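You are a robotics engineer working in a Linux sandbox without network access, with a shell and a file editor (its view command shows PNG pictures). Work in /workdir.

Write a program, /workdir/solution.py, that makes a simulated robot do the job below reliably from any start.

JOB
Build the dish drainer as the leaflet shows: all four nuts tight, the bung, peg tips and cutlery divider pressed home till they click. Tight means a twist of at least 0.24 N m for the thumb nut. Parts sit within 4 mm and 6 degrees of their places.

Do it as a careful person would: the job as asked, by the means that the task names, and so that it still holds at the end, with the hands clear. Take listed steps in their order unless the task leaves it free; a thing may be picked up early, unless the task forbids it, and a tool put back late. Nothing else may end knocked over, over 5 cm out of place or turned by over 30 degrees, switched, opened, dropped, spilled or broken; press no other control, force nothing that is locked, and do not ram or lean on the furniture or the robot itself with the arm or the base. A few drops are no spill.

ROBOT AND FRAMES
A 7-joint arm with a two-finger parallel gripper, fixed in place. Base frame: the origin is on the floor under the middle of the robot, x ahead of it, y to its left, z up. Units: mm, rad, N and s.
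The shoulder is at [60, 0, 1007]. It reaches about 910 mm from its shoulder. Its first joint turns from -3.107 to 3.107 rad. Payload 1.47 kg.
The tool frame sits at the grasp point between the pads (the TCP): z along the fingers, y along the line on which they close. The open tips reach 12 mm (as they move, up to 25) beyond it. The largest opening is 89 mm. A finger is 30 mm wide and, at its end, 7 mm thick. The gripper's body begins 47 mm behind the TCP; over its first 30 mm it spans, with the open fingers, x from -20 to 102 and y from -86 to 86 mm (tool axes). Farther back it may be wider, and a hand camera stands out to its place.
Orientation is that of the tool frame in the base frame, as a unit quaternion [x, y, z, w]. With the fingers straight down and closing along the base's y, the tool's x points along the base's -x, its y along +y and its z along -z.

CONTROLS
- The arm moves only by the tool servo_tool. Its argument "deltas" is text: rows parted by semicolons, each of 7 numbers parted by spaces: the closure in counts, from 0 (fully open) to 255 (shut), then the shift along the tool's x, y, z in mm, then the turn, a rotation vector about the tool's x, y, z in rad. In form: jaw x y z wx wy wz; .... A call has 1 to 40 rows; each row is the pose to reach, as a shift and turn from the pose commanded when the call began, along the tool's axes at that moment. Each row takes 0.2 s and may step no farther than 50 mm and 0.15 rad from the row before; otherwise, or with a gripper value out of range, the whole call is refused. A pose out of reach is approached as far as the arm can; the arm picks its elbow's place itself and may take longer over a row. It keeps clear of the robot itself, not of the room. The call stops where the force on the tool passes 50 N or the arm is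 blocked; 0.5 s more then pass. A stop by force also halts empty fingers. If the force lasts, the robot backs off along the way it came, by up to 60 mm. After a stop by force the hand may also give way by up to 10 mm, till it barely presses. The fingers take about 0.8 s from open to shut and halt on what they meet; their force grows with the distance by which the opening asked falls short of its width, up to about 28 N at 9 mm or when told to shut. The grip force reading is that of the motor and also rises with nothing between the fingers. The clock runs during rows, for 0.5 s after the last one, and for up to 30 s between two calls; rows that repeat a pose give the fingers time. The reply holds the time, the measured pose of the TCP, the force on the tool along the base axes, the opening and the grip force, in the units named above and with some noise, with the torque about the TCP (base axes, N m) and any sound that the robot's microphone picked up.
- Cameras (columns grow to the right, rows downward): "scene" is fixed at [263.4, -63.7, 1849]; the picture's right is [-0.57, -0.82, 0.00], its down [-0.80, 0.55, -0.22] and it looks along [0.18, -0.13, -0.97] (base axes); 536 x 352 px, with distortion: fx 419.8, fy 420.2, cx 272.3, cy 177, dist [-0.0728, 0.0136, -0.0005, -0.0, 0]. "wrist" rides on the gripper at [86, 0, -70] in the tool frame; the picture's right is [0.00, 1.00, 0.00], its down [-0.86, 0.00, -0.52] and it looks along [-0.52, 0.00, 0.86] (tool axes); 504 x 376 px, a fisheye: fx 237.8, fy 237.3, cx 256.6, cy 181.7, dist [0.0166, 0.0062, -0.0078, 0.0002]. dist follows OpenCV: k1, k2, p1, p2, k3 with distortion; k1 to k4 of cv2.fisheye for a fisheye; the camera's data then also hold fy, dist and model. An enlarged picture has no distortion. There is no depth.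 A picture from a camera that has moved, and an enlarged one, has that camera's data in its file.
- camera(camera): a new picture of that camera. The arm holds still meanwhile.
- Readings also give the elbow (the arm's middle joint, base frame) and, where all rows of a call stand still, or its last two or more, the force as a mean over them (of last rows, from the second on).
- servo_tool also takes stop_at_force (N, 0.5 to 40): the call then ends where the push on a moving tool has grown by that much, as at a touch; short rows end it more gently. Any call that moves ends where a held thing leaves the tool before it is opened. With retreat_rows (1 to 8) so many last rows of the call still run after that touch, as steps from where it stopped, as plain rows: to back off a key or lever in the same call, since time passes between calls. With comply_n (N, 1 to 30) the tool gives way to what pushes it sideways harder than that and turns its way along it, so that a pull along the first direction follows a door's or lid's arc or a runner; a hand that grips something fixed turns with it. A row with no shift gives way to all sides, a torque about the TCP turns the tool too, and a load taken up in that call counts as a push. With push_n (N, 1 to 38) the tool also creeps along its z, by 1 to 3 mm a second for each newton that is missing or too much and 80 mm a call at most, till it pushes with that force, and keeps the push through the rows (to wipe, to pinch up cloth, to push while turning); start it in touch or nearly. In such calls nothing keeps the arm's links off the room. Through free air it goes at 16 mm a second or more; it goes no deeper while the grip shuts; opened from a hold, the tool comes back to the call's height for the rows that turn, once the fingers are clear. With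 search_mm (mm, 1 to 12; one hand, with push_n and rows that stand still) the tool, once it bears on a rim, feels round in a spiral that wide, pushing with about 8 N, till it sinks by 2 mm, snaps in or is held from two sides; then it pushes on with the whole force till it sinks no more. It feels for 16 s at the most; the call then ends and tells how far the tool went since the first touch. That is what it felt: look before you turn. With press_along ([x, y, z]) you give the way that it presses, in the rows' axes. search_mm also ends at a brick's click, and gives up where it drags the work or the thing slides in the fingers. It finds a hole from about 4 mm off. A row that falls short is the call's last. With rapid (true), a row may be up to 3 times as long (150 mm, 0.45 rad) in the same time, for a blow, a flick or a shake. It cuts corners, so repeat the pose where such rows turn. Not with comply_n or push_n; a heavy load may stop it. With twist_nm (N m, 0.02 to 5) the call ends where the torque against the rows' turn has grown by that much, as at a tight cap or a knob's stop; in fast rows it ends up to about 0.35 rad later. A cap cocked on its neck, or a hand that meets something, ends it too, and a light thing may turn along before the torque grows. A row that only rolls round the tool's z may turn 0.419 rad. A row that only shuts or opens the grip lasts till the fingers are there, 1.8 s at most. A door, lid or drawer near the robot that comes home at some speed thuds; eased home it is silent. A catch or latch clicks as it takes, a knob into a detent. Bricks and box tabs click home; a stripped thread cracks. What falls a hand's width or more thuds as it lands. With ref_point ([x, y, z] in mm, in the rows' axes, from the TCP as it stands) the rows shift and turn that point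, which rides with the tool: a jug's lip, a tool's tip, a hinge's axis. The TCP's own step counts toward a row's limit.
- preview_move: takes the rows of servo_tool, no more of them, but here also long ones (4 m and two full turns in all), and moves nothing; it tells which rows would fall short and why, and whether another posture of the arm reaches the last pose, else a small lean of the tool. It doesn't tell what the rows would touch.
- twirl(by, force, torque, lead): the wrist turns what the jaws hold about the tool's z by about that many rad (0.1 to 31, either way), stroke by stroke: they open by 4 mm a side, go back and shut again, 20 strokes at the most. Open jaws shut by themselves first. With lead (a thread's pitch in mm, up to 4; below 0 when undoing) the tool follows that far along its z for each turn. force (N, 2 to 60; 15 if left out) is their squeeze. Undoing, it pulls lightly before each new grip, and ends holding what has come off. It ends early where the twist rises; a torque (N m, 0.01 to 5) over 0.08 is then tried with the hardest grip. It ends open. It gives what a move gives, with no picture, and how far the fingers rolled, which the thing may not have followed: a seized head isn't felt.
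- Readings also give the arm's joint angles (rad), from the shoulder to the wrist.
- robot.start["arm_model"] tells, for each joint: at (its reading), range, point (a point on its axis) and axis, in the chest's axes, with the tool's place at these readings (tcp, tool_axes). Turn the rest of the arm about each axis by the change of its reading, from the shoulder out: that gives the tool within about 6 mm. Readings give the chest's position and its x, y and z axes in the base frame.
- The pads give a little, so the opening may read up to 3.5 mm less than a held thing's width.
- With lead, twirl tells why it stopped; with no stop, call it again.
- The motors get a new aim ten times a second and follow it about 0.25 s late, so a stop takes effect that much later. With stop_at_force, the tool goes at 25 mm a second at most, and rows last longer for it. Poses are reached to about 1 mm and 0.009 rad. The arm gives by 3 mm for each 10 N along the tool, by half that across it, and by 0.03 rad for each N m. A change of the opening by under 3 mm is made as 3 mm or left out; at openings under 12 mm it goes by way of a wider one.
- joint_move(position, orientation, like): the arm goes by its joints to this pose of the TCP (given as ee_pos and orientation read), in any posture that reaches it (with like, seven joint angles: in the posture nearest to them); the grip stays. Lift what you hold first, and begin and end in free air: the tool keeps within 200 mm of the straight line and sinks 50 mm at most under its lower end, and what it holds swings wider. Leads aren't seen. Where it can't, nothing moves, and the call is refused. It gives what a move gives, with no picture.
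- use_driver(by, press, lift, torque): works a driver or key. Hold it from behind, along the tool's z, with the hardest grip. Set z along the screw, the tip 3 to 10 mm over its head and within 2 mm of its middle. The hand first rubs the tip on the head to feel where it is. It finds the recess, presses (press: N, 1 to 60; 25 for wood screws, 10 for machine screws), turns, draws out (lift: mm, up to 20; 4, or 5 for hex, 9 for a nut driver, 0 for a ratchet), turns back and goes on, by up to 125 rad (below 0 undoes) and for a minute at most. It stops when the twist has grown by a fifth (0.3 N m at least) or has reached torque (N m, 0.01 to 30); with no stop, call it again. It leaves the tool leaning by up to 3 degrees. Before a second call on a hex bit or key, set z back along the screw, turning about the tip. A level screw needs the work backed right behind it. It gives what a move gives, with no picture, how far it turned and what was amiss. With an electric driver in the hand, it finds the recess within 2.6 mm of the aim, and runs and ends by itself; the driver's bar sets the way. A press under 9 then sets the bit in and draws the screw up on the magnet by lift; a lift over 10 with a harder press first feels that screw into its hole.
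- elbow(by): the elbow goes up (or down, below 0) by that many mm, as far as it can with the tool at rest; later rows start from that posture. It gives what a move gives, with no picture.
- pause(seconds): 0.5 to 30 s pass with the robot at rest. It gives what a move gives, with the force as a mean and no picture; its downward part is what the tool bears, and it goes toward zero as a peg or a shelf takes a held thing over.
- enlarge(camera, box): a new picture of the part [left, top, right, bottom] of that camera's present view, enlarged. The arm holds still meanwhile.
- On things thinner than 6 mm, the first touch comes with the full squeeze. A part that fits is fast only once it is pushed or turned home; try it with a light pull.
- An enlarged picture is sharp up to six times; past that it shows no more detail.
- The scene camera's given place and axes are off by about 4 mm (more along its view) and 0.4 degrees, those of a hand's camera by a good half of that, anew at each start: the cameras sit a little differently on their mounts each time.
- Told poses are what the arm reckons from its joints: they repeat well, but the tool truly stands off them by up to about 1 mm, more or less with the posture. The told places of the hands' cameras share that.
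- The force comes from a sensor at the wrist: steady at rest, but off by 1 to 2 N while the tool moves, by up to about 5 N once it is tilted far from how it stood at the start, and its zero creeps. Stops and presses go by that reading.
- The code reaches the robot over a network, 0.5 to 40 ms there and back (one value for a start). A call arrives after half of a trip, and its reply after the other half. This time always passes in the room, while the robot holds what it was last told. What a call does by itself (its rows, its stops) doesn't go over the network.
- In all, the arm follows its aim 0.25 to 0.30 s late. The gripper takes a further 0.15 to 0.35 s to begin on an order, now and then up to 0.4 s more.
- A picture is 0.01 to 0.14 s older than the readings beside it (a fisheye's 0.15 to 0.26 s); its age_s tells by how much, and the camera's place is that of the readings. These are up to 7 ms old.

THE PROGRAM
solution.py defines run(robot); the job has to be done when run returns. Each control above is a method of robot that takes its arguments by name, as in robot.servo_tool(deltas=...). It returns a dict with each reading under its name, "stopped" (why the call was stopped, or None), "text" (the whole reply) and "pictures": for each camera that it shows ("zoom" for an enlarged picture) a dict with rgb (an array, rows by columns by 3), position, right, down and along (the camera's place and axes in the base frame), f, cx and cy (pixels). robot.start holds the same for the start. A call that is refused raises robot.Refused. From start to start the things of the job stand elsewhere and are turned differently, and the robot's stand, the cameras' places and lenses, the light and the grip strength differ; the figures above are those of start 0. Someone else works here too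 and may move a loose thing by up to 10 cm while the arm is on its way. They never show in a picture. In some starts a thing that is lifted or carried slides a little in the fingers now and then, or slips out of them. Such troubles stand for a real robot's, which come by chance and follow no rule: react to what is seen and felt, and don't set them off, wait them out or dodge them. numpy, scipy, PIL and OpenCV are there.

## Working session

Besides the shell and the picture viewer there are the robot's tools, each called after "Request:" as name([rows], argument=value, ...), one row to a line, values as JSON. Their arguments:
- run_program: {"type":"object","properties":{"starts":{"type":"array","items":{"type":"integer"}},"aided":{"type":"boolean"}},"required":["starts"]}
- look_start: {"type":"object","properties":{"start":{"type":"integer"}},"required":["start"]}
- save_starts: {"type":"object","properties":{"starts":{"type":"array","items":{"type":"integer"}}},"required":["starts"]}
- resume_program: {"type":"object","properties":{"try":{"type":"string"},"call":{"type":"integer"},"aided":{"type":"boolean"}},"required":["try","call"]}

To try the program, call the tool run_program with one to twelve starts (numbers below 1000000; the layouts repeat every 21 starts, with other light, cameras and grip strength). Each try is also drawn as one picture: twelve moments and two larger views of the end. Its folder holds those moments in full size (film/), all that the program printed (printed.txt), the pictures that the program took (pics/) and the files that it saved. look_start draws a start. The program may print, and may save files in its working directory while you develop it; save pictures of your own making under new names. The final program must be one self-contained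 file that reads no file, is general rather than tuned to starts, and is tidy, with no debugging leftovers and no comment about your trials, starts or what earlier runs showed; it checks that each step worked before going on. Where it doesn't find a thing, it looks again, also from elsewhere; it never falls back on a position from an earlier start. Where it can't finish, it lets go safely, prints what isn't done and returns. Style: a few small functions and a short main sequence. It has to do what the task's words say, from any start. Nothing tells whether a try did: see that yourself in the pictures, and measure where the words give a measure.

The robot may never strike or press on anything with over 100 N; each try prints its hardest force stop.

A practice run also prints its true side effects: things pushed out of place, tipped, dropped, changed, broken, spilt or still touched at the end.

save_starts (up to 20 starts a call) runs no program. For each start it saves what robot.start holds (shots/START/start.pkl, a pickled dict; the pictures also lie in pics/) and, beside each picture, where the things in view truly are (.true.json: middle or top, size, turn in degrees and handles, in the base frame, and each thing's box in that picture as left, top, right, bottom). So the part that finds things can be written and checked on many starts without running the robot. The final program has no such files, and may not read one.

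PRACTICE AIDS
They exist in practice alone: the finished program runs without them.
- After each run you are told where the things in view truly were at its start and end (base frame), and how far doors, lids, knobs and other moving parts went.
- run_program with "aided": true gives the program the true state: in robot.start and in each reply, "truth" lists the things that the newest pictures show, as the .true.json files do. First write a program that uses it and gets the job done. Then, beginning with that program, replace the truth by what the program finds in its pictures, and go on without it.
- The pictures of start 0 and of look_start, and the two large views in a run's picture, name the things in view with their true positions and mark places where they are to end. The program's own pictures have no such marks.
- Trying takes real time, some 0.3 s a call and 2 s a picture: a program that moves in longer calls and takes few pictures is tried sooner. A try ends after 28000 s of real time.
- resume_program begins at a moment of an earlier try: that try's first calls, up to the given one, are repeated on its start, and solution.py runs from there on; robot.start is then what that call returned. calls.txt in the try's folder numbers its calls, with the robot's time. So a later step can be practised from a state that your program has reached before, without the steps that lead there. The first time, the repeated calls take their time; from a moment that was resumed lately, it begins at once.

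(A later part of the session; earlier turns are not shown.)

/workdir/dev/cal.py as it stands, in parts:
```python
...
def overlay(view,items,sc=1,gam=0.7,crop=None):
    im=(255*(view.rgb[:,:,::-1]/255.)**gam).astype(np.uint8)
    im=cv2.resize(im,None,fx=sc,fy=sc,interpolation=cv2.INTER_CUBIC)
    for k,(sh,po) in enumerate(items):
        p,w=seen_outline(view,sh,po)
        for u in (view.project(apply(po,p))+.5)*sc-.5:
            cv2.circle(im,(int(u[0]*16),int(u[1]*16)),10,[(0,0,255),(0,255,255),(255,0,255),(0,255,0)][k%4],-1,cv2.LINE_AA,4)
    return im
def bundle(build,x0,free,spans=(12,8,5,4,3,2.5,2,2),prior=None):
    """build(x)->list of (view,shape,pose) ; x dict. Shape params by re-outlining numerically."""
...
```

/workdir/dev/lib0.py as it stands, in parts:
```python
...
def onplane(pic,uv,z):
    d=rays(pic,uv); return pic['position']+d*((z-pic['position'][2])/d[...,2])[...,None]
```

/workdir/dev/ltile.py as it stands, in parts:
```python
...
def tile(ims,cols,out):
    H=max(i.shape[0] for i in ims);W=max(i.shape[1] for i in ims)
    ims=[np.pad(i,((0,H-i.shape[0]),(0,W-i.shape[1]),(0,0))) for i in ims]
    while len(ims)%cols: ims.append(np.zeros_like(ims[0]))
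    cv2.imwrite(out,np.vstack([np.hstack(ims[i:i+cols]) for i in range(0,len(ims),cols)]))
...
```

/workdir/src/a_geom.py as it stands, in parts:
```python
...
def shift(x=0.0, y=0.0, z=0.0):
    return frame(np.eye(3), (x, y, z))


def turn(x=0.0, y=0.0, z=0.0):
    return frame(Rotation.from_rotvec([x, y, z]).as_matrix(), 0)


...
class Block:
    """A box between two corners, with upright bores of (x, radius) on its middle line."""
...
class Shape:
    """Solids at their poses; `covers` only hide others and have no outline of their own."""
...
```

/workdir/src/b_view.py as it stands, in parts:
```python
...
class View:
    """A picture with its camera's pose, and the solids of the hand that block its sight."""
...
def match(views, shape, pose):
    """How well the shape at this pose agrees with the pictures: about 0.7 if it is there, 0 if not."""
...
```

```bash
cd /workdir && cat dev/cal.py dev/cal1.py dev/cal2.py dev/cal4.py dev/cal5.py dev/tile.py dev/ltile.py; ls start0/pics shots/0 shots/0/pics; cat shots/0/pics/000_scene.true.json | head -c 3500
```

```text
import pickle,sys
exec(open('src/a_geom.py').read()); exec(open('src/b_view.py').read())
sys.path.insert(0,'dev')
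from ltile import tile,getpic
np.set_printoptions(precision=2,suppress=True,linewidth=170)
def overlay(view,items,sc=1,gam=0.7,crop=None):
    im=(255*(view.rgb[:,:,::-1]/255.)**gam).astype(np.uint8)
    im=cv2.resize(im,None,fx=sc,fy=sc,interpolation=cv2.INTER_CUBIC)
    for k,(sh,po) in enumerate(items):
        p,w=seen_outline(view,sh,po)
        for u in (view.project(apply(po,p))+.5)*sc-.5:
            cv2.circle(im,(int(u[0]*16),int(u[1]*16)),10,[(0,0,255),(0,255,255),(255,0,255),(0,255,0)][k%4],-1,cv2.LINE_AA,4)
    return im
def bundle(build,x0,free,spans=(12,8,5,4,3,2.5,2,2),prior=None):
    """build(x)->list of (view,shape,pose) ; x dict. Shape params by re-outlining numerically."""
    x=dict(x0)
    for span in spans:
        items=build(x); obs=[]
        for v,sh,po in items:
            p,w=seen_outline(v,sh,po)
            if len(p)<3: obs.append(None); continue
            px,n=drawn(v,po,p,w); g,c=nearest_edges(v,px,n,span); obs.append((px,n,g,c))
        def off(xx):
            out=[]
            for (v,sh,po),o in zip(build(xx),obs):
                if o is None: continue
                p,w=raw_outline(v,sh,po); px,n=drawn(v,po,p,w)
                j=cKDTree(np.c_[px,2*np.abs(n)]).query(np.c_[o[0],2*np.abs(o[1])])[1]
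                d=((px[j]-o[0])*unit(n[j]*np.sign((n[j]*o[1]).sum(1))[:,None]+o[1])).sum(1)
                out.append(np.where(np.abs(d)<2,d,0))
            return np.concatenate(out)
        g=np.concatenate([o[2] for o in obs if o]); c=np.concatenate([o[3] for o in obs if o])
        J=np.stack([off({**x,k:x[k]+0.02})/0.02 for k in free],1); st=np.zeros(len(free))
        lam=np.array([1/(prior or {}).get(k,3.)**2 for k in free]); d0=np.array([x[k]-x0[k] for k in free])
        for _ in range(5):
            w=c/(1+((g-J@st)/(0.3*span))**2); st=np.linalg.solve(J.T@(J*w[:,None])+np.diag(lam),J.T@(g*w)-lam*d0)
        for k,s in zip(free,st): x[k]+=s
    print('rms',np.sqrt(np.average((g-J@st)**2,weights=w)).round(2),{k:round(float(x[k]),2) for k in free})
    return x
def raw_outline(v,sh,po):
    eye=apply(inv(po),v.eye); cs=[]
    for s,at in sh.solids:
        p,w=s.outline(apply(inv(at),eye),sh.step); cs.append((apply(at,p),w@at[:3,:3].T))
    return joined(cs)
exec(open('dev/cal.py').read())
L=pickle.load(open('runs/007_start11/log.pkl','rb'))
ids=[i0+j for i0 in [4,11,18,25,32] for j in range(1,5)]
V={i:View(getpic(L,i)) for i in ids}; told={i:V[i].pose.copy() for i in ids}
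def rr(a,b,r,z):
    pts=[]
    for k,(sx,sy) in enumerate([(1,1),(-1,1),(-1,-1),(1,-1)]):
        for t in np.linspace(0,np.pi/2,7)+k*np.pi/2: pts.append((sx*(a-r)+r*np.cos(t),sy*(b-r)+r*np.sin(t),z))
    return np.array(pts+pts[:1])
class Loop:
    def __init__(s,p): s.p=p
    def outline(s,eye,step): return along(s.p,step*2)
    def inside(s,p): return np.zeros(p.shape[:-1],bool)
def base(x):
    f=x['f']
    sock=Turned((x['sb'],f),(x['sr'],f),(x['sr'],x['sz']),(x['sc'],x['sz']),(x['sb'],x['sz']-x['sd']))
    dr=Turned((x['db'],f),(x['dr'],f),(x['dr'],x['dz']),(x['dc'],x['dz']),(x['db'],x['dz']-x['dd']))
    ring=Turned((x['rb'],f),(x['rr'],f),(x['rr'],x['rz']),(x['rc'],x['rz']),(x['rb'],x['rz']-x['rd']))
    st=Turned((0,f),(x['tr'],f),(x['tr'],x['tz']-x['td']),(x['tc'],x['tz']),(0,x['tz']))
    S=[(sock,shift(x[k],x['sy'])) for k in ('s1','s2','s3')]+[(dr,shift(x['dx'],x['dy'])),(ring,shift(x['rx'],x['ry']))]
    S+=[(st,shift(a*x['tx'],x[b])) for a in (-1,1) for b in ('ty1','ty2')]
    S+=[(Loop(rr(x['a'],x['b'],x['cr'],x['z'])),np.eye(4))]
    return Shape(S,[(Block((-160,-120,-5),(160,120,f)),np.eye(4))] if 0 else [],step=2.5)
x0=dict(f=6,sb=7.5,sr=13,sz=30,sc=9,sd=2,db=8,dr=15,dz=14,dc=10,dd=2,rb=29.5,rr=34,rz=20,rc=31,rd=2,tr=4,tz=42,td=1.5,tc=2.7,s1=-120,s2=-48,s3=24,sy=78,dx=18,dy=-32,rx=107,ry=77,tx=120,ty1=14,ty2=-76,a=155,b=115,cr=16,z=14,
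 X=0,Y=0,Z=0,W=0,m0=0,m1=0,m2=0,m3=0,m4=0,m5=0)
def build(x):
    sh=base(x); po=shift(499+x['X'],-117+x['Y'],740+x['Z'])@turn(z=-np.pi/2+x['W']/100)
    M=from_twist(np.array([x['m0'],x['m1'],x['m2'],x['m3']/100,x['m4']/100,x['m5']/100]))
    for i in ids: V[i].pose=told[i]@M
    return [(V[i],sh,po) for i in ids]
if __name__=='__main__':
    x=bundle(build,x0,['X','Y','Z','W','m0','m1','m2'],spans=(12,8,6))
    fr=[k for k in x0 if k not in('a','b','f','sd','dd','rd','td','m2')]
    x=bundle(build,x,fr,spans=(8,8,6,5,4,3,3,2),prior=dict(m3=.3,m4=.3,m5=.3))
    pickle.dump(x,open('dev/x1.pkl','wb'))
    it=build(x); tile([overlay(v,[(s,p)],1.5) for v,s,p in [it[k] for k in (0,1,2,11)]],2,'dev/t.png')
src=open('dev/cal1.py').read().split("if __name__")[0]; exec(src)
L2=pickle.load(open('runs/008_start11/log.pkl','rb'))
def fingers(w):
    tip=np.interp(w,[0,26,61,89],[24.8,25,21,12])
    B=[Block((-16,s*(w/2-1) if s>0 else -(w/2+15),-60),(16,w/2+15 if s>0 else -(w/2-1),tip+2)) for s in (1,-1)]
    return B+[Block((-40,-90,-200),(42,90,-45))]
a=0.5433
MOUNT=frame(np.array([[0,1,0],[-np.cos(a),0,-np.sin(a)],[-np.sin(a),0,np.cos(a)]]).T,[85.7,0,-69.4])
ids2=[i+1 for i,(n,k,r) in enumerate(L2) if r.get('tag')=='base' and n=='enlarge']
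for i in ids2: V[1000+i]=View(getpic(L2,i)); told[1000+i]=V[1000+i].pose.copy()
ids=ids[::2]+[1000+i for i in ids2]
for i in ids: V[i].hand=(told[i]@inv(MOUNT),fingers(88.8)); V[i].c0=V[i].centre.copy()
class Rim:
    def __init__(s,x): s.x=x
    def inside(s,p): return np.zeros(p.shape[:-1],bool)
    def outline(s,eye,step):
        x=s.x; r=x['wr']; p,w=along(rr(x['a']-r,x['b']-r,x['cr']-r,x['z']-r),step*2)
        ac=unit(np.cross(w,p-eye)); o=np.c_[w[:,1],-w[:,0],0*w[:,0]]; ac*=np.sign((ac*o).sum(1))[:,None]
        k=((p-eye)*o).sum(1)>0
        return (p+r*ac)[k],w[k]
base0=base
def base(x):
    s=base0(x); s.solids[-1]=(Rim(x),np.eye(4)); return s
x0=dict(f=12,sb=7.3,sr=13.2,sz=34,sc=9,sd=2,db=8.6,dr=15,dz=17,dc=10,dd=2,rb=29.5,rr=34,rz=21,rc=31,rd=2,tr=4,tz=42,td=1.5,tc=2.7,s1=-119,s2=-47,s3=25,sy=78,dx=18,dy=-31,rx=107,ry=78,tx=121,ty1=14,ty2=-76,a=155,b=115,cr=16,z=20,wr=2.5,
 X=0,Y=0,Z=0,W=0,m0=2,m1=3,m2=-2,m3=0,m4=0,m5=0,pc=0)
b0=build
def build(x):
    for i in ids: V[i].centre=V[i].c0+x['pc']
    return b0(x)
if __name__=='__main__':
    x=bundle(build,x0,['X','Y','Z','W','m0','m1','m2','m3','m4','m5'],spans=(16,12,8,6),prior=dict(m3=.3,m4=.3,m5=.3))
    fr=[k for k in x0 if k not in('a','b','f','dx','dy')]
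    x=bundle(build,x,[k for k in fr if k not in ('sd','dd','rd','td','sc','dc','rc','tc','sb','db','rb','wr')]+['dx','dy'],spans=(8,6,5),prior=dict(m3=.3,m4=.3,m5=.3))
    x=bundle(build,x,fr+['dx','dy'],spans=(4,3,3,2.5),prior=dict(m3=.3,m4=.3,m5=.3))
    pickle.dump(x,open('dev/x1.pkl','wb'))
    it=build(x); tile([overlay(v,[(s,p)],1) for v,s,p in [it[k] for k in (10,11,13,15,16,19,22,24,28)]],3,'dev/t.png')
exec(open('dev/cal.py').read())
L=pickle.load(open('runs/007_start11/log.pkl','rb')); L2=pickle.load(open('runs/008_start11/log.pkl','rb'))
xb=pickle.load(open('dev/x2.pkl','rb'))
M=from_twist(np.array([xb['m0'],xb['m1'],xb['m2'],xb['m3']/100,xb['m4']/100,xb['m5']/100]))
a=0.5433
MOUNT=frame(np.array([[0,1,0],[-np.cos(a),0,-np.sin(a)],[-np.sin(a),0,np.cos(a)]]).T,[85.7,0,-69.4])
def fingers(w):
    tip=np.interp(w,[0,26,61,89],[24.8,25,21,12])
    B=[Block((-16,s*(w/2-1) if s>0 else -(w/2+15),-60),(16,w/2+15 if s>0 else -(w/2-1),tip+2)) for s in (1,-1)]
    return B+[Block((-40,-90,-200),(42,90,-45))]
def mk(i,LL=L):
    v=View(getpic(LL,i)); t=v.pose.copy(); v.pose=t@M; v.centre=v.centre+xb['pc']; v.hand=(t@inv(MOUNT),fingers(88.8)); return v
I=np.eye(4); ims=[]
def go(name,ids,shape,x0,xy,fixed=(),yaw=0,reach=8,z0=738.8,show=(1,2),first=0,spans=(8,6,4,3,2.5,2)):
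    vs=[mk(i) for i in ids]; p0=shift(*xy,z0)@turn(z=yaw)
    sc,p=fit([vs[first]],shape(x0),p0,[9,9,0,0,0,.1 if yaw else 0],reach); print(name,sc,p[:3,3],heading(p))
    x0=dict(x0,X=0,Y=0,Z=0,W=0)
    b=lambda x:[(v,shape(x),shift(x['X'],x['Y'],x['Z'])@p@turn(z=x['W']/100)) for v in vs]
    x=bundle(b,x0,[k for k in x0 if k not in fixed],spans=spans,prior=dict(Z=.05))
    it=b(x); print('   scores',[round(match([v],s,q),2) for v,s,q in it]); ims.extend(overlay(it[k][0],[it[k][1:]]) for k in show)
    return x
if __name__=='__main__':
    go('bung',[43,47,52],lambda x:Shape([(Turned((0,0),(x['r0'],0),(x['r1'],x['z1']),(x['r1'],x['z2']),(x['R'],x['z2']),(x['R'],x['z3']),(x['k0'],x['z3']),(x['k1'],x['z4']),(x['k2'],x['z5']),(0,x['z5'])),I)],step=.8),
       dict(r0=7.5,r1=8.5,z1=1.5,z2=6,R=13,z3=9,k0=6,k1=7,z4=24,k2=5.5,z5=26),(329.8,-184.4),('W',))
    go('nut',[59,63,68],lambda x:Shape([(Turned((x['b'],0),(x['c'],0),(x['c'],x['z1']),(x['R'],x['z1']),(x['R'],x['z2']),(x['b'],x['z2'])),I)],step=.8),
       dict(b=4.1,c=9,z1=4,R=12.7,z2=16),(303.8,-44.4),('W',))
    tip=lambda x:Shape([(Turned((0,0),(x['r0'],0),(x['r1'],x['z1']),(x['r2'],x['z2']),(x['r3'],x['z3']),(0,x['z3'])),I)],step=.8)
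    go('tip',[75,79,84],tip,dict(r0=10,r1=10,z1=12,r2=9,z2=18,r3=5,z3=22),(279.5,-324),('W',),reach=20)
    def div(x):
        r=Turned((x['b'],0),(x['c'],0),(x['c'],x['z1']),(x['R'],x['z1']),(x['R'],x['z2']),(x['b'],x['z2']))
        bar=Block((-x['b'],-x['t'],2),(x['b'],x['t'],x['z3']))
        return Shape([(r,I),(bar,I),(bar,turn(z=np.pi/2))],step=1.5)
    go('divider',[91,95,100],div,dict(b=22,c=25.5,z1=7,R=30.5,z2=19,t=1.6,z3=18.5),(596,255),yaw=-0.08,reach=25)
    go('cup',[107,111,116],lambda x:Shape([(Turned((0,0),(x['r0'],0),(x['R'],x['h']),(x['b'],x['h']),(x['b0'],3),(0,3)),I)],step=2),dict(r0=28.5,R=28.5,h=100,b=26,b0=26),(416.8,211.6),('W',),show=(1,2))
    go('rail',[123,127,132],lambda x:Shape([(Block((-x['a'],-x['b'],0),(x['a'],x['b'],x['h']),[(s*x['e'],x['re']) for s in (-1,1)]+[(k*x['p'],x['r']) for k in range(-2,3)]),I)],step=3),dict(a=135,b=12,h=18,e=120,re=4.6,p=36,r=4.1),(311.8,274.6),yaw=np.radians(92),show=(0,2))
    tile(ims,4,'dev/t.png')
exec(open('dev/cal4.py').read().split("if __name__")[0])
def hoop(x):
    a,h,c=x['a'],x['h'],x['c']; t=np.linspace(0,np.pi/2,8)
    half=np.r_[[[a,0,16]],np.c_[a-c+c*np.cos(t),0*t,h-c+c*np.sin(t)],[[x['l'],0,h]]]
    sl=Turned((0,-x['l']),(x['r2'],-x['l']),(x['R'],-x['l']+x['d']),(x['R'],x['l']-x['d']),(x['r2'],x['l']),(0,x['l']))
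    return Shape([(Wire(half,x['r']),I),(Wire(half,x['r']),turn(z=np.pi)),(sl,shift(z=h)@turn(y=np.pi/2))],step=1.5)
x0=dict(a=45,h=95,c=20,l=18,r=3,R=6,r2=4.5,d=1.5)
vs=[mk(i) for i in (138,150,162,157)]
p0=shift(451.5,-420,742.8)@turn(z=np.radians(-6))
sc,p=fit(vs[2:3]+vs[:2],hoop(x0),p0,[5,5,.1,.05,.001,.02],8,guesses=[p0@turn(x=t) for t in (-.05,0,.05)]); print(sc,p[:3,3],to_twist(inv(p0)@p)[3:]*57.3)
x0.update(X=0,Y=0,Z=0,U=0,W=0)
b=lambda x:[(v,hoop(x),shift(x['X'],x['Y'],x['Z'])@p@turn(x=x['U']/100,z=x['W']/100)) for v in vs]
x=bundle(b,x0,list(x0),spans=(6,5,4,3,2),prior=dict(Z=.02)); it=b(x); print([round(match([v],s,q),2) for v,s,q in it])
ims.extend(overlay(v,[(s,q)]) for v,s,q in it[:3])
peg=lambda x:Shape([(Turned((0,22),(x['R'],22),(x['R'],x['z1']),(x['r'],x['z1']),(x['r'],x['z2']),(x['r2'],x['z3']),(0,x['z3'])),I)],step=1)
go('peg',[152,139,146,158],peg,dict(R=7,z1=103,r=5,z2=113,r2=4,z3=115),(538.5,-561.5),('W',),z0=742.8,show=(0,1))
go('holder',[138,151,152,163,156,144],lambda x:Shape([(Block((-x['a'],-x['b'],0),(x['a'],x['b'],x['h'])),I)],step=3),dict(a=100,b=97,h=24),(471,-497),yaw=np.radians(-96),show=(0,2),reach=20,spans=(20,15,10,6,4,3))
# fingers in tool frame
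def fshape(x,w):
    S=[]
    for s in (1,-1):
        lo,hi=sorted([s*(w/2+x['y0']),s*(w/2+x['y1'])])
        S.append((Block((-x['hw'],lo,x['z0']),(x['hw'],hi,x['z1'])),I))
    return Shape(S,step=1)
for i,w,z1 in [(57,88.8,12),(63,25.9,25),(70,0,24.6)]:
    v=mk(i,L2); tool=v.hand[0]; v.hand=None
    ims.append(overlay(v,[(fshape(dict(hw=15,y0=0.3,y1=7,z0=z1-45,z1=z1),w),tool)],gam=.45))
tile(ims,4,'dev/t.png')
# principal point convention
a,b=View(getpic(L2,69)),View(getpic(L2,70))
k=b.focal[0]/a.focal[0]; g=np.mgrid[:504,:504][::-1].transpose(1,2,0).astype(np.float32)
wa=sample(a.rgb,(g-b.centre)/k+a.centre)
print(k,cv2.phaseCorrelate(wa.mean(2),b.rgb.mean(2),cv2.createHanningWindow((504,504),cv2.CV_64F)))
wm=np.eye(2,3,dtype=np.float32); f=lambda i:cv2.GaussianBlur(i.mean(2).astype(np.float32),(0,0),2)
print(cv2.findTransformECC(f(wa),f(b.rgb),wm,cv2.MOTION_TRANSLATION))
import sys, cv2, numpy as np
out=sys.argv[1]; cols=int(sys.argv[2]); sc=float(sys.argv[3])
ims=[]
for f in sys.argv[4:]:
    im=cv2.imread(f)
    im=cv2.resize(im,None,fx=sc,fy=sc,interpolation=cv2.INTER_CUBIC if sc>1 else cv2.INTER_AREA)
    cv2.putText(im,f.split('/')[-1][:-4],(3,14),0,0.45,(0,255,255),1)
    ims.append(im)
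H=max(i.shape[0] for i in ims);W=max(i.shape[1] for i in ims)
ims=[np.pad(i,((0,H-i.shape[0]),(0,W-i.shape[1]),(0,0))) for i in ims]
while len(ims)%cols: ims.append(np.zeros_like(ims[0]))
cv2.imwrite(out,np.vstack([np.hstack(ims[i:i+cols]) for i in range(0,len(ims),cols)]))
import sys, cv2, numpy as np, pickle
def tile(ims,cols,out):
    H=max(i.shape[0] for i in ims);W=max(i.shape[1] for i in ims)
    ims=[np.pad(i,((0,H-i.shape[0]),(0,W-i.shape[1]),(0,0))) for i in ims]
    while len(ims)%cols: ims.append(np.zeros_like(ims[0]))
    cv2.imwrite(out,np.vstack([np.hstack(ims[i:i+cols]) for i in range(0,len(ims),cols)]))
def getpic(L,i): return list(L[i-1][2]['pictures'].values())[0]
if __name__=='__main__':
    L=pickle.load(open(sys.argv[1]+'/log.pkl','rb')); out=sys.argv[2]; cols=int(sys.argv[3]); sc=float(sys.argv[4]); ims=[]
    for i in sys.argv[5:]:
        im=getpic(L,int(i))['rgb'][:,:,::-1].copy()
        im=(255*(im/255.)**0.7).astype(np.uint8)
        im=cv2.resize(im,None,fx=sc,fy=sc,interpolation=cv2.INTER_CUBIC if sc>1 else cv2.INTER_AREA)
        cv2.putText(im,i,(3,14),0,0.45,(0,255,255),1); ims.append(im)
    tile(ims,cols,out)
shots/0:
pics
start.pkl

shots/0/pics:
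000_scene.json
000_scene.png
000_scene.true.json
000_wrist.json
000_wrist.png
000_wrist.true.json

start0/pics:
000_scene.json
000_scene.png
000_wrist.json
000_wrist.png
{"time_s": 0.0, "things": [{"name": "dish drainer base", "centre": [542.0, -187.0, 761.0], "size": [310.0, 230.0, 42.0], "yaw": -86.0, "tilt": 0, "foot_top_z": [740.0, 782.0], "box": [184, 97, 322, 226]}, {"name": "bamboo rail", "centre": [521.0, 47.0, 749.0], "size": [270.0, 24.0, 18.0], "yaw": 11.0, "tilt": 0, "foot_top_z": [740.0, 758.0], "box": [146, 177, 223, 254]}, {"name": "bamboo rail", "centre": [595.0, 145.0, 749.0], "size": [270.0, 24.0, 18.0], "yaw": 177.0, "tilt": 0, "foot_top_z": [740.0, 758.0], "box": [111, 168, 167, 260]}, {"name": "plate hoop", "centre": [490.0, -449.0, 795.0], "size": [12.0, 97.0, 101.0], "yaw": -91.0, "tilt": 3, "foot_top_z": [744.0, 845.0], "box": [331, 98, 358, 136]}, {"name": "plate hoop", "centre": [490.0, -485.0, 795.0], "size": [12.0, 97.0, 101.0], "yaw": -91.0, "tilt": 3, "foot_top_z": [744.0, 845.0], "box": [342, 92, 369, 130]}, {"name": "plate hoop", "centre": [489.0, -521.0, 795.0], "size": [12.0, 97.0, 101.0], "yaw": -91.0, "tilt": 3, "foot_top_z": [744.0, 845.0], "box": [352, 84, 380, 123]}, {"name": "plate hoop", "centre": [489.0, -553.0, 795.0], "size": [12.0, 97.0, 101.0], "yaw": -91.0, "tilt": 3, "foot_top_z": [744.0, 845.0], "box": [362, 79, 389, 116]}, {"name": "plate hoop", "centre": [488.0, -593.0, 795.0], "size": [12.0, 97.0, 101.0], "yaw": -91.0, "tilt": 3, "foot_top_z": [744.0, 845.0], "box": [373, 71, 402, 110]}, {"name": "glass peg", "centre": [590.0, -461.0, 801.0], "size": [14.0, 14.0, 115.0], "yaw": -91.0, "tilt": 0, "foot_top_z": [744.0, 859.0], "box": [322, 74, 331, 94]}, {"name": "glass peg", "centre": [589.0, -521.0, 801.0], "size": [14.0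, 14.0, 115.0], "yaw": -91.0, "tilt": 0, "foot_top_z": [744.0, 859.0], "box": [339, 62, 350, 83]}, {"name": "glass peg", "centre": [588.0, -581.0, 801.0], "size": [14.0, 14.0, 115.0], "yaw": -91.0, "tilt": 0, "foot_top_z": [744.0, 859.0], "box": [356, 52, 368, 73]}, {"name": "cutlery cup", "centre": [586.0, 233.0, 790.0], "size": [57.0, 57.0, 100.0], "yaw": -13.0, "tilt": 0, "foot_top_z": [740.0, 840.0], "box": [87, 219, 124, 245]}, {"name": "drain bung", "centre": [273.0, -30.0, 753.0], "size": [26.0, 26.0, 26.0], "yaw": 136.0, "tilt": 0, "foot_top_z": [740.0, 766.0], "box": [255, 273, 266, 283]}, {"name": "thumb nut", "centre": [339.0, -70.0, 748.0], "size": [26.0, 26.0, 16.0], "yaw": -116.0, "tilt": 0, "foot_top_z": [740.0, 756.0], "box": [255, 242, 265, 252]}, {"name": "thumb nut", "centre": [329.0, -369.0, 748.0], "size": [26.0, 26.0, 16.0], "yaw": -27.0, "tilt": 0, "foot_top_z": [740.0, 756.0], "box": [348, 180, 359, 191]}, {"name": "thumb nut", "centre": [328.0, -174.0, 748.0], "size": [26.0, 26.0, 16.0], "yaw": -103.0, "tilt": 0, "foot_top_z": [740.0, 756.0], "box": [289, 223, 299, 233]}]}
```

View /workdir/start0/pics/000_scene.png

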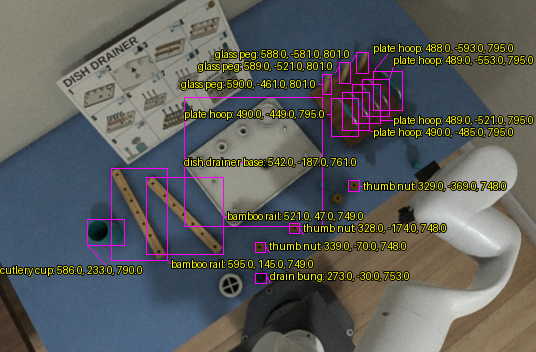

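View /workdir/dev/m_scene0.png

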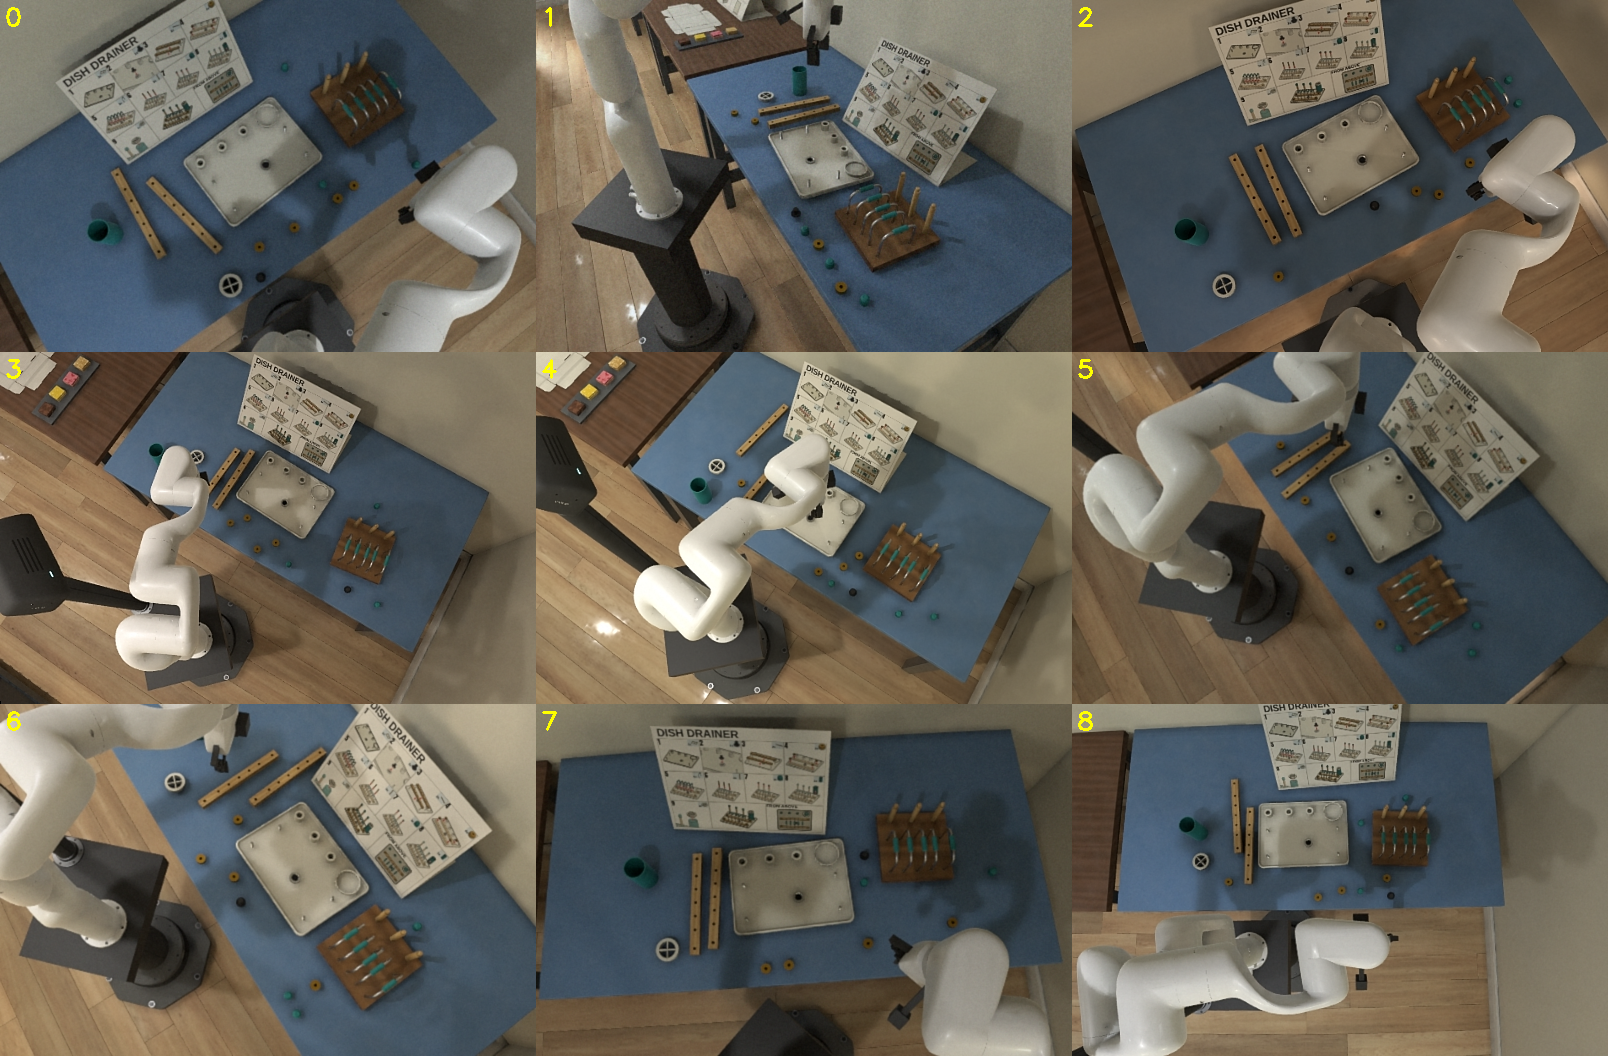

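```bash
cd /workdir && python3 -c "
import pickle
L=pickle.load(open('runs/007_start11/log.pkl','rb'))
print([(i+1,n,r.get('tag')) for i,(n,k,r) in enumerate(L) if n=='camera'])
s=pickle.load(open('shots/0/start.pkl','rb'))
print(s.keys()); print(s['arm_model']); print({k:v for k,v in s['pictures']['wrist'].items() if k!='rgb'})
L=pickle.load(open('runs/008_start11/log.pkl','rb'))
print([(i+1,n,r.get('tag')) for i,(n,k,r) in enumerate(L) if n in('camera',)])
print(L[1][2]['text'])
"; cat dev/e3.py; cat dev/stats.py
```

```text
[(4, 'camera', 'base'), (11, 'camera', 'base'), (18, 'camera', 'base'), (25, 'camera', 'base'), (32, 'camera', 'base'), (42, 'camera', 'bung_top'), (46, 'camera', 'bung_obl'), (51, 'camera', 'bung_side'), (58, 'camera', 'nut_top'), (62, 'camera', 'nut_obl'), (67, 'camera', 'nut_side'), (74, 'camera', 'tip_top'), (78, 'camera', 'tip_obl'), (83, 'camera', 'tip_side'), (90, 'camera', 'divider_top'), (94, 'camera', 'divider_obl'), (99, 'camera', 'divider_side'), (106, 'camera', 'cup_top'), (110, 'camera', 'cup_obl'), (115, 'camera', 'cup_side'), (122, 'camera', 'rail_top'), (126, 'camera', 'rail_obl'), (131, 'camera', 'rail_side'), (137, 'camera', 'holder'), (143, 'camera', 'holder'), (149, 'camera', 'holder'), (155, 'camera', 'holder'), (161, 'camera', 'holder')]
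dict_keys(['stopped', 'text', 't', 'ee_pos', 'orientation', 'force', 'torque', 'grip_width', 'grasp_force', 'joint angles', 'elbow', 'chest position', 'chest axes', 'pictures', 'arm_model'])
{'at': [-1.19468, -0.21555, -0.011, 2.08811, -0.00279, 1.26955, 1.93557], 'range': [[-3.05433, 3.05433], [-2.02458, 2.05949], [-3.05433, 3.05433], [-0.05236, 3.15905], [-3.05433, 3.05433], [-1.65806, 3.10669], [-3.05433, 3.05433]], 'point': [[60.0, 0.0, 0.0], [60.0, 0.0, 0.0], [37.0, 58.3, 286.2], [55.3, 10.4, 297.4], [180.4, -316.6, 269.6], [180.4, -316.6, 269.6], [207.6, -387.5, 172.6]], 'axis': [[0.0, 0.0, 1.0], [0.9301, 0.3673, 0.0], [-0.0785, 0.1989, 0.9769], [0.934, 0.3572, 0.0024], [0.3417, -0.8916, -0.2972], [0.9337, 0.358, -0.0003], [-0.0005, 0.0005, -1.0]], 'slides': [False, False, False, False, False, False, False], 'tcp': [207.5, -387.4, 22.8], 'tool_axes': [[-1.0, -0.0014, 0.0005], [-0.0014, 1.0, 0.0005], [-0.0005, 0.0005, -1.0]]}
{'position': array([ 122.3, -386.5, 1099.1]), 'right': array([-1.3e-03,  1.0e+00, -4.0e-04]), 'down': array([0.8566, 0.0014, 0.5161]), 'along': array([ 5.161e-01,  3.000e-04, -8.566e-01]), 'f': 237.8, 'cx': 256.6, 'cy': 181.7, 'fy': 237.3, 'dist': array([ 0.0166,  0.0062, -0.0078,  0.0002]), 'model': 'fisheye', 'age_s': 0.18}
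[(5, 'camera', 'base'), (12, 'camera', 'base'), (19, 'camera', 'base'), (25, 'camera', 'base'), (30, 'camera', 'base'), (37, 'camera', 'base'), (44, 'camera', 'base'), (50, 'camera', 'base')]
t: 4.3
ee_pos: [549.8, -27.8, 844.8]
orientation: [-0.707, 0.707, 0.001, -0.003]
force: [-0.2, 0.0, 0.0]
torque: [0.01, -0.03, 0.0]
grip_width: 88.8
grasp_force: 0.1
joint angles: [-0.169, 0.236, 0.117, 2.124, -0.044, 0.789, 1.546]
elbow: [178.1, -14.0, 1279.8]
joints allow a turn about the tool's z of: [1.571, -5.236]
chest position: [0.1, -0.1, 1007.1]
chest axes: [[1.0, 0.0, 0.0], [0.0, 1.0, 0.0], [0.0, 0.0, 1.0]]
def run(robot):
    a=Arm(robot); out=open('out.txt','w')
    def P(*x): print(*x,file=out,flush=True)
    ez=np.array([0,0,1.]); B=np.array([499,-117,740.]); ex=np.array([0,-1,0.]); ey=np.array([1,0,0.])
    W=lambda x,y,z:B+ex*x+ey*y+ez*z
    def like(p,yaw):
        az=np.arctan2(p[1],p[0]-60); j7=(np.pi+az-yaw+np.pi)%(2*np.pi)-np.pi
        return [az,0,0,1.9,0,1.2,float(j7)]
    def jm(p,yaw,tilt=0):
        a.call('joint_move',position=list(map(float,p)),orientation=list(map(float,Rot.from_matrix(down(yaw,tilt)).as_quat())),like=like(p,yaw))
    def snap(tag,Ps,w):
        a.call('pause',seconds=0.5); pic=a.cam(); a.log[-1][2]['tag']=tag
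        for Pi in np.atleast_2d(Ps):
            a.zoom_at(pic,Pi,w); a.log[-1][2]['tag']=tag
    jm(B+ez*260,np.pi/2)
    for (x,y,z),yaw,tilt,ts in [((-90,50,85),90,0,[(-120,14,30),(-120,78,25),(-47,78,25)]),((-90,-50,70),90,0.3,[(-120,-76,30),(-120,14,30),(-145,-105,15)]),
        ((30,-30,70),180,0,[(18,-32,10),(120,-76,30)]),((-40,30,70),180,0,[(-47,78,25)]),((40,-32,60),270,0.3,[(18,-32,10),(120,14,30),(120,-76,30)]),((80,65,80),270,0,[(107,78,15),(26,78,25),(120,14,30)]),((-30,65,60),270,0.4,[(107,78,15),(26,78,25)]),((125,-70,80),225,0,[(120,-76,30),(145,-105,15)])]:
        a.go(W(x,y,z+20),down(np.radians(yaw),tilt)); a.go(W(x,y,z)); snap('base',[W(*t) for t in ts],110)
    a.go(W(0,0,150),down(np.radians(270))); a.go(W(-40,-20,60))
    for j in [0,80,180,215,255]:
        a.grip(j); a.call('pause',seconds=0.5); P('jaw',j,a.last['grip_width'])
        a.zoom([130,170,380,376]); a.log[-1][2]['tag']=f'jaw{j}'
    a.zoom([215,190,300,290]); a.log[-1][2]['tag']='closed'
    # small moves
    for d in [(0.3,0,0),(0.3,0,0),(0,0.3,0),(0,-0.5,0),(1,1,0),(0,0,0.5),(0,0,-1),(-2,0,0),(0,0,0),(5,5,5),(-5,-5,-5)]:
        p0=a.p; a.servo([np.r_[d,0,0,0]]); p1=a.p; a.call('pause',seconds=0.5); P('small',d,np.round(a.R.T@(p1-p0),2),np.round(a.R.T@(a.p-p0),2))
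    # table touches
    a.go(W(0,0,120)); a.go(W(0,-180,120),down(np.radians(180)))
    a.go(W(-20,-170,120),down(np.radians(90))); 
    for j in [255,215,180,80]:
        a.go(W(0,-160,36),down(np.radians(180)),jaw=j) if j>100 else a.go(W(0,-160,36),jaw=j)
        a.grip(j); r=a.go(W(0,-160,5),stop_at_force=4,step=1.5); P('touch',j,r['text'].replace('\n',' | ')[:400],r['stopped'])
        r=a.call('pause',seconds=0.5); P('   ',r['ee_pos'],r['force'])
    # tray floor touch
    a.go(W(0,-160,100),jaw=255); a.go(W(-50,-30,100)); a.go(W(-50,-30,48)); r=a.go(W(-50,-30,20),stop_at_force=4,step=1.5); P('floor',r['ee_pos'],r['force'],r['stopped'])
    r=a.call('pause',seconds=0.5); P('   ',r['ee_pos'],r['force'])
    for k in range(4):
        r=a.servo([np.r_[0,0,1,0,0,0]]*2); P('   press',r['ee_pos'],r['force'],r['stopped'])
    a.go(W(-50,-30,150))
    a.save()
import json,pickle,numpy as np
for s in range(18,40):
    T={}
    for c in ['scene','wrist']:
        for t in json.load(open(f'shots/{s}/pics/000_{c}.true.json'))['things']:
            T[(t['name'],tuple(t['centre']))]=t
    d=pickle.load(open(f'shots/{s}/start.pkl','rb'))
    b=[t for t in T.values() if 'base' in t['name']][0]
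    a=np.radians(b['yaw']);R=np.array([[np.cos(a),np.sin(a)],[-np.sin(a),np.cos(a)]])
    print(s,'base',b['centre'],b['yaw'],'r',round(np.hypot(b['centre'][0]-60,b['centre'][1])),'shoulder in base',np.round(R@(np.array([60,0])-b['centre'][:2])),'sh',d['arm_model']['point'][0],d['chest position'],d['joint angles'])
    o=''
    for t in T.values():
        if t is b: continue
        l=R@(np.array(t['centre'][:2])-b['centre'][:2])
        o+=f" {t['name'].split()[-1]}({l[0]:.0f},{l[1]:.0f} r{np.hypot(t['centre'][0]-60,t['centre'][1]):.0f}"+(f" y{(t['yaw']-b['yaw']+90)%180-90:.0f} t{t['tilt']}" if 'rail' in t['name'] or 'hoop' in t['name'] else '')+")"
    print('   ',o)
```

View /workdir/dev/m_wrist0.png

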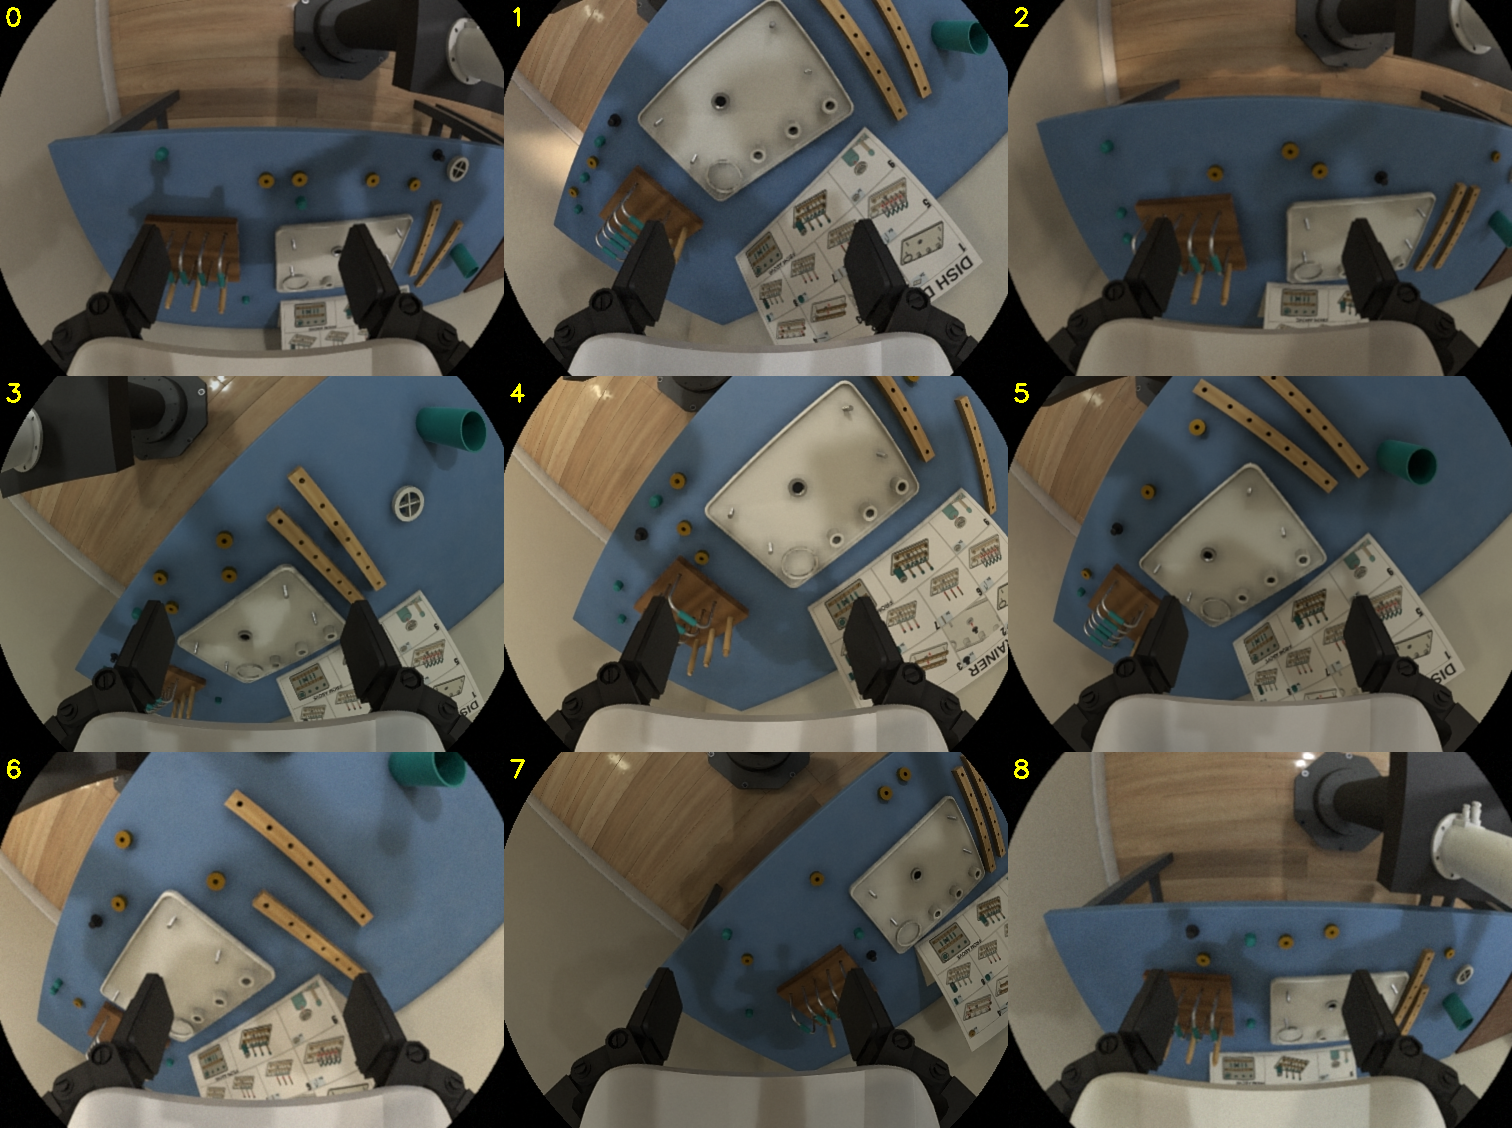

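```bash
cd /workdir && cat > dev/cal6.py <<'EOF'
exec(open('dev/cal.py').read())
from lib0 import onplane
import json
ims=[]
def board(x): return Shape([(Block((-x['w'],0,-1),(x['w'],x['l'],1)),turn(x=x['s']/100))],step=6)
for st,cs in [(7,[(138,124),(292,130)]),(1,[(309,123),(404,185)]),(5,[(308,75),(398,168)]),(3,[(238,72),(333,120)])]:
    s=pickle.load(open(f'shots/{st}/start.pkl','rb')); p=s['pictures']['scene']
    a,b=onplane(p,np.array(cs,float),742); yaw=np.arctan2(*(b-a)[1::-1]); print(st,np.linalg.norm(b-a))
    vs=[View(p),View(s['pictures']['wrist'])]
    p0=shift(*(a+b)/2)@turn(z=yaw)
    best=max(((match(vs[:1],board(dict(w=220,l=l,s=sl)),p0),l,sl) for l in range(240,360,6) for sl in range(50,130,3)))
    print(best)
    x0=dict(w=220,l=best[1],s=best[2],X=0,Y=0,W=0)
    bl=lambda x:[(v,board(x),p0@shift(x['X'],x['Y'])@turn(z=x['W']/100)) for v in vs[:1]]
    x=bundle(bl,x0,list(x0),spans=(6,5,4,3,2),prior=dict(w=20,l=20,s=10,X=20,Y=20))
    v,sh,po=bl(x)[0]; ims.append(overlay(v,[(sh,po)]));ims.append(overlay(vs[1],[(sh,po)]))
tile(ims,4,'dev/t.png')
EOF
python3 dev/cal6.py
```

```text
7 426.8444628524831
(np.float64(0.754108493332031), 294, 101)
rms 0.29 {'w': 220.13, 'l': 300.76, 's': 104.44, 'X': 4.95, 'Y': -0.84, 'W': 0.06}
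1 405.44017027377333
(np.float64(0.513309841599992), 306, 125)
rms 0.42 {'w': 212.16, 'l': 303.85, 's': 103.28, 'X': -11.55, 'Y': -2.65, 'W': -0.91}
5 416.88667315773165
(np.float64(0.6212865536715354), 294, 101)
rms 0.17 {'w': 210.81, 'l': 301.11, 's': 104.23, 'X': -8.42, 'Y': -6.23, 'W': -2.99}
3 426.57266680936
(np.float64(0.6815092951085153), 294, 101)
rms 0.17 {'w': 210.95, 'l': 301.03, 's': 103.71, 'X': -9.94, 'Y': -5.4, 'W': -3.53}
```

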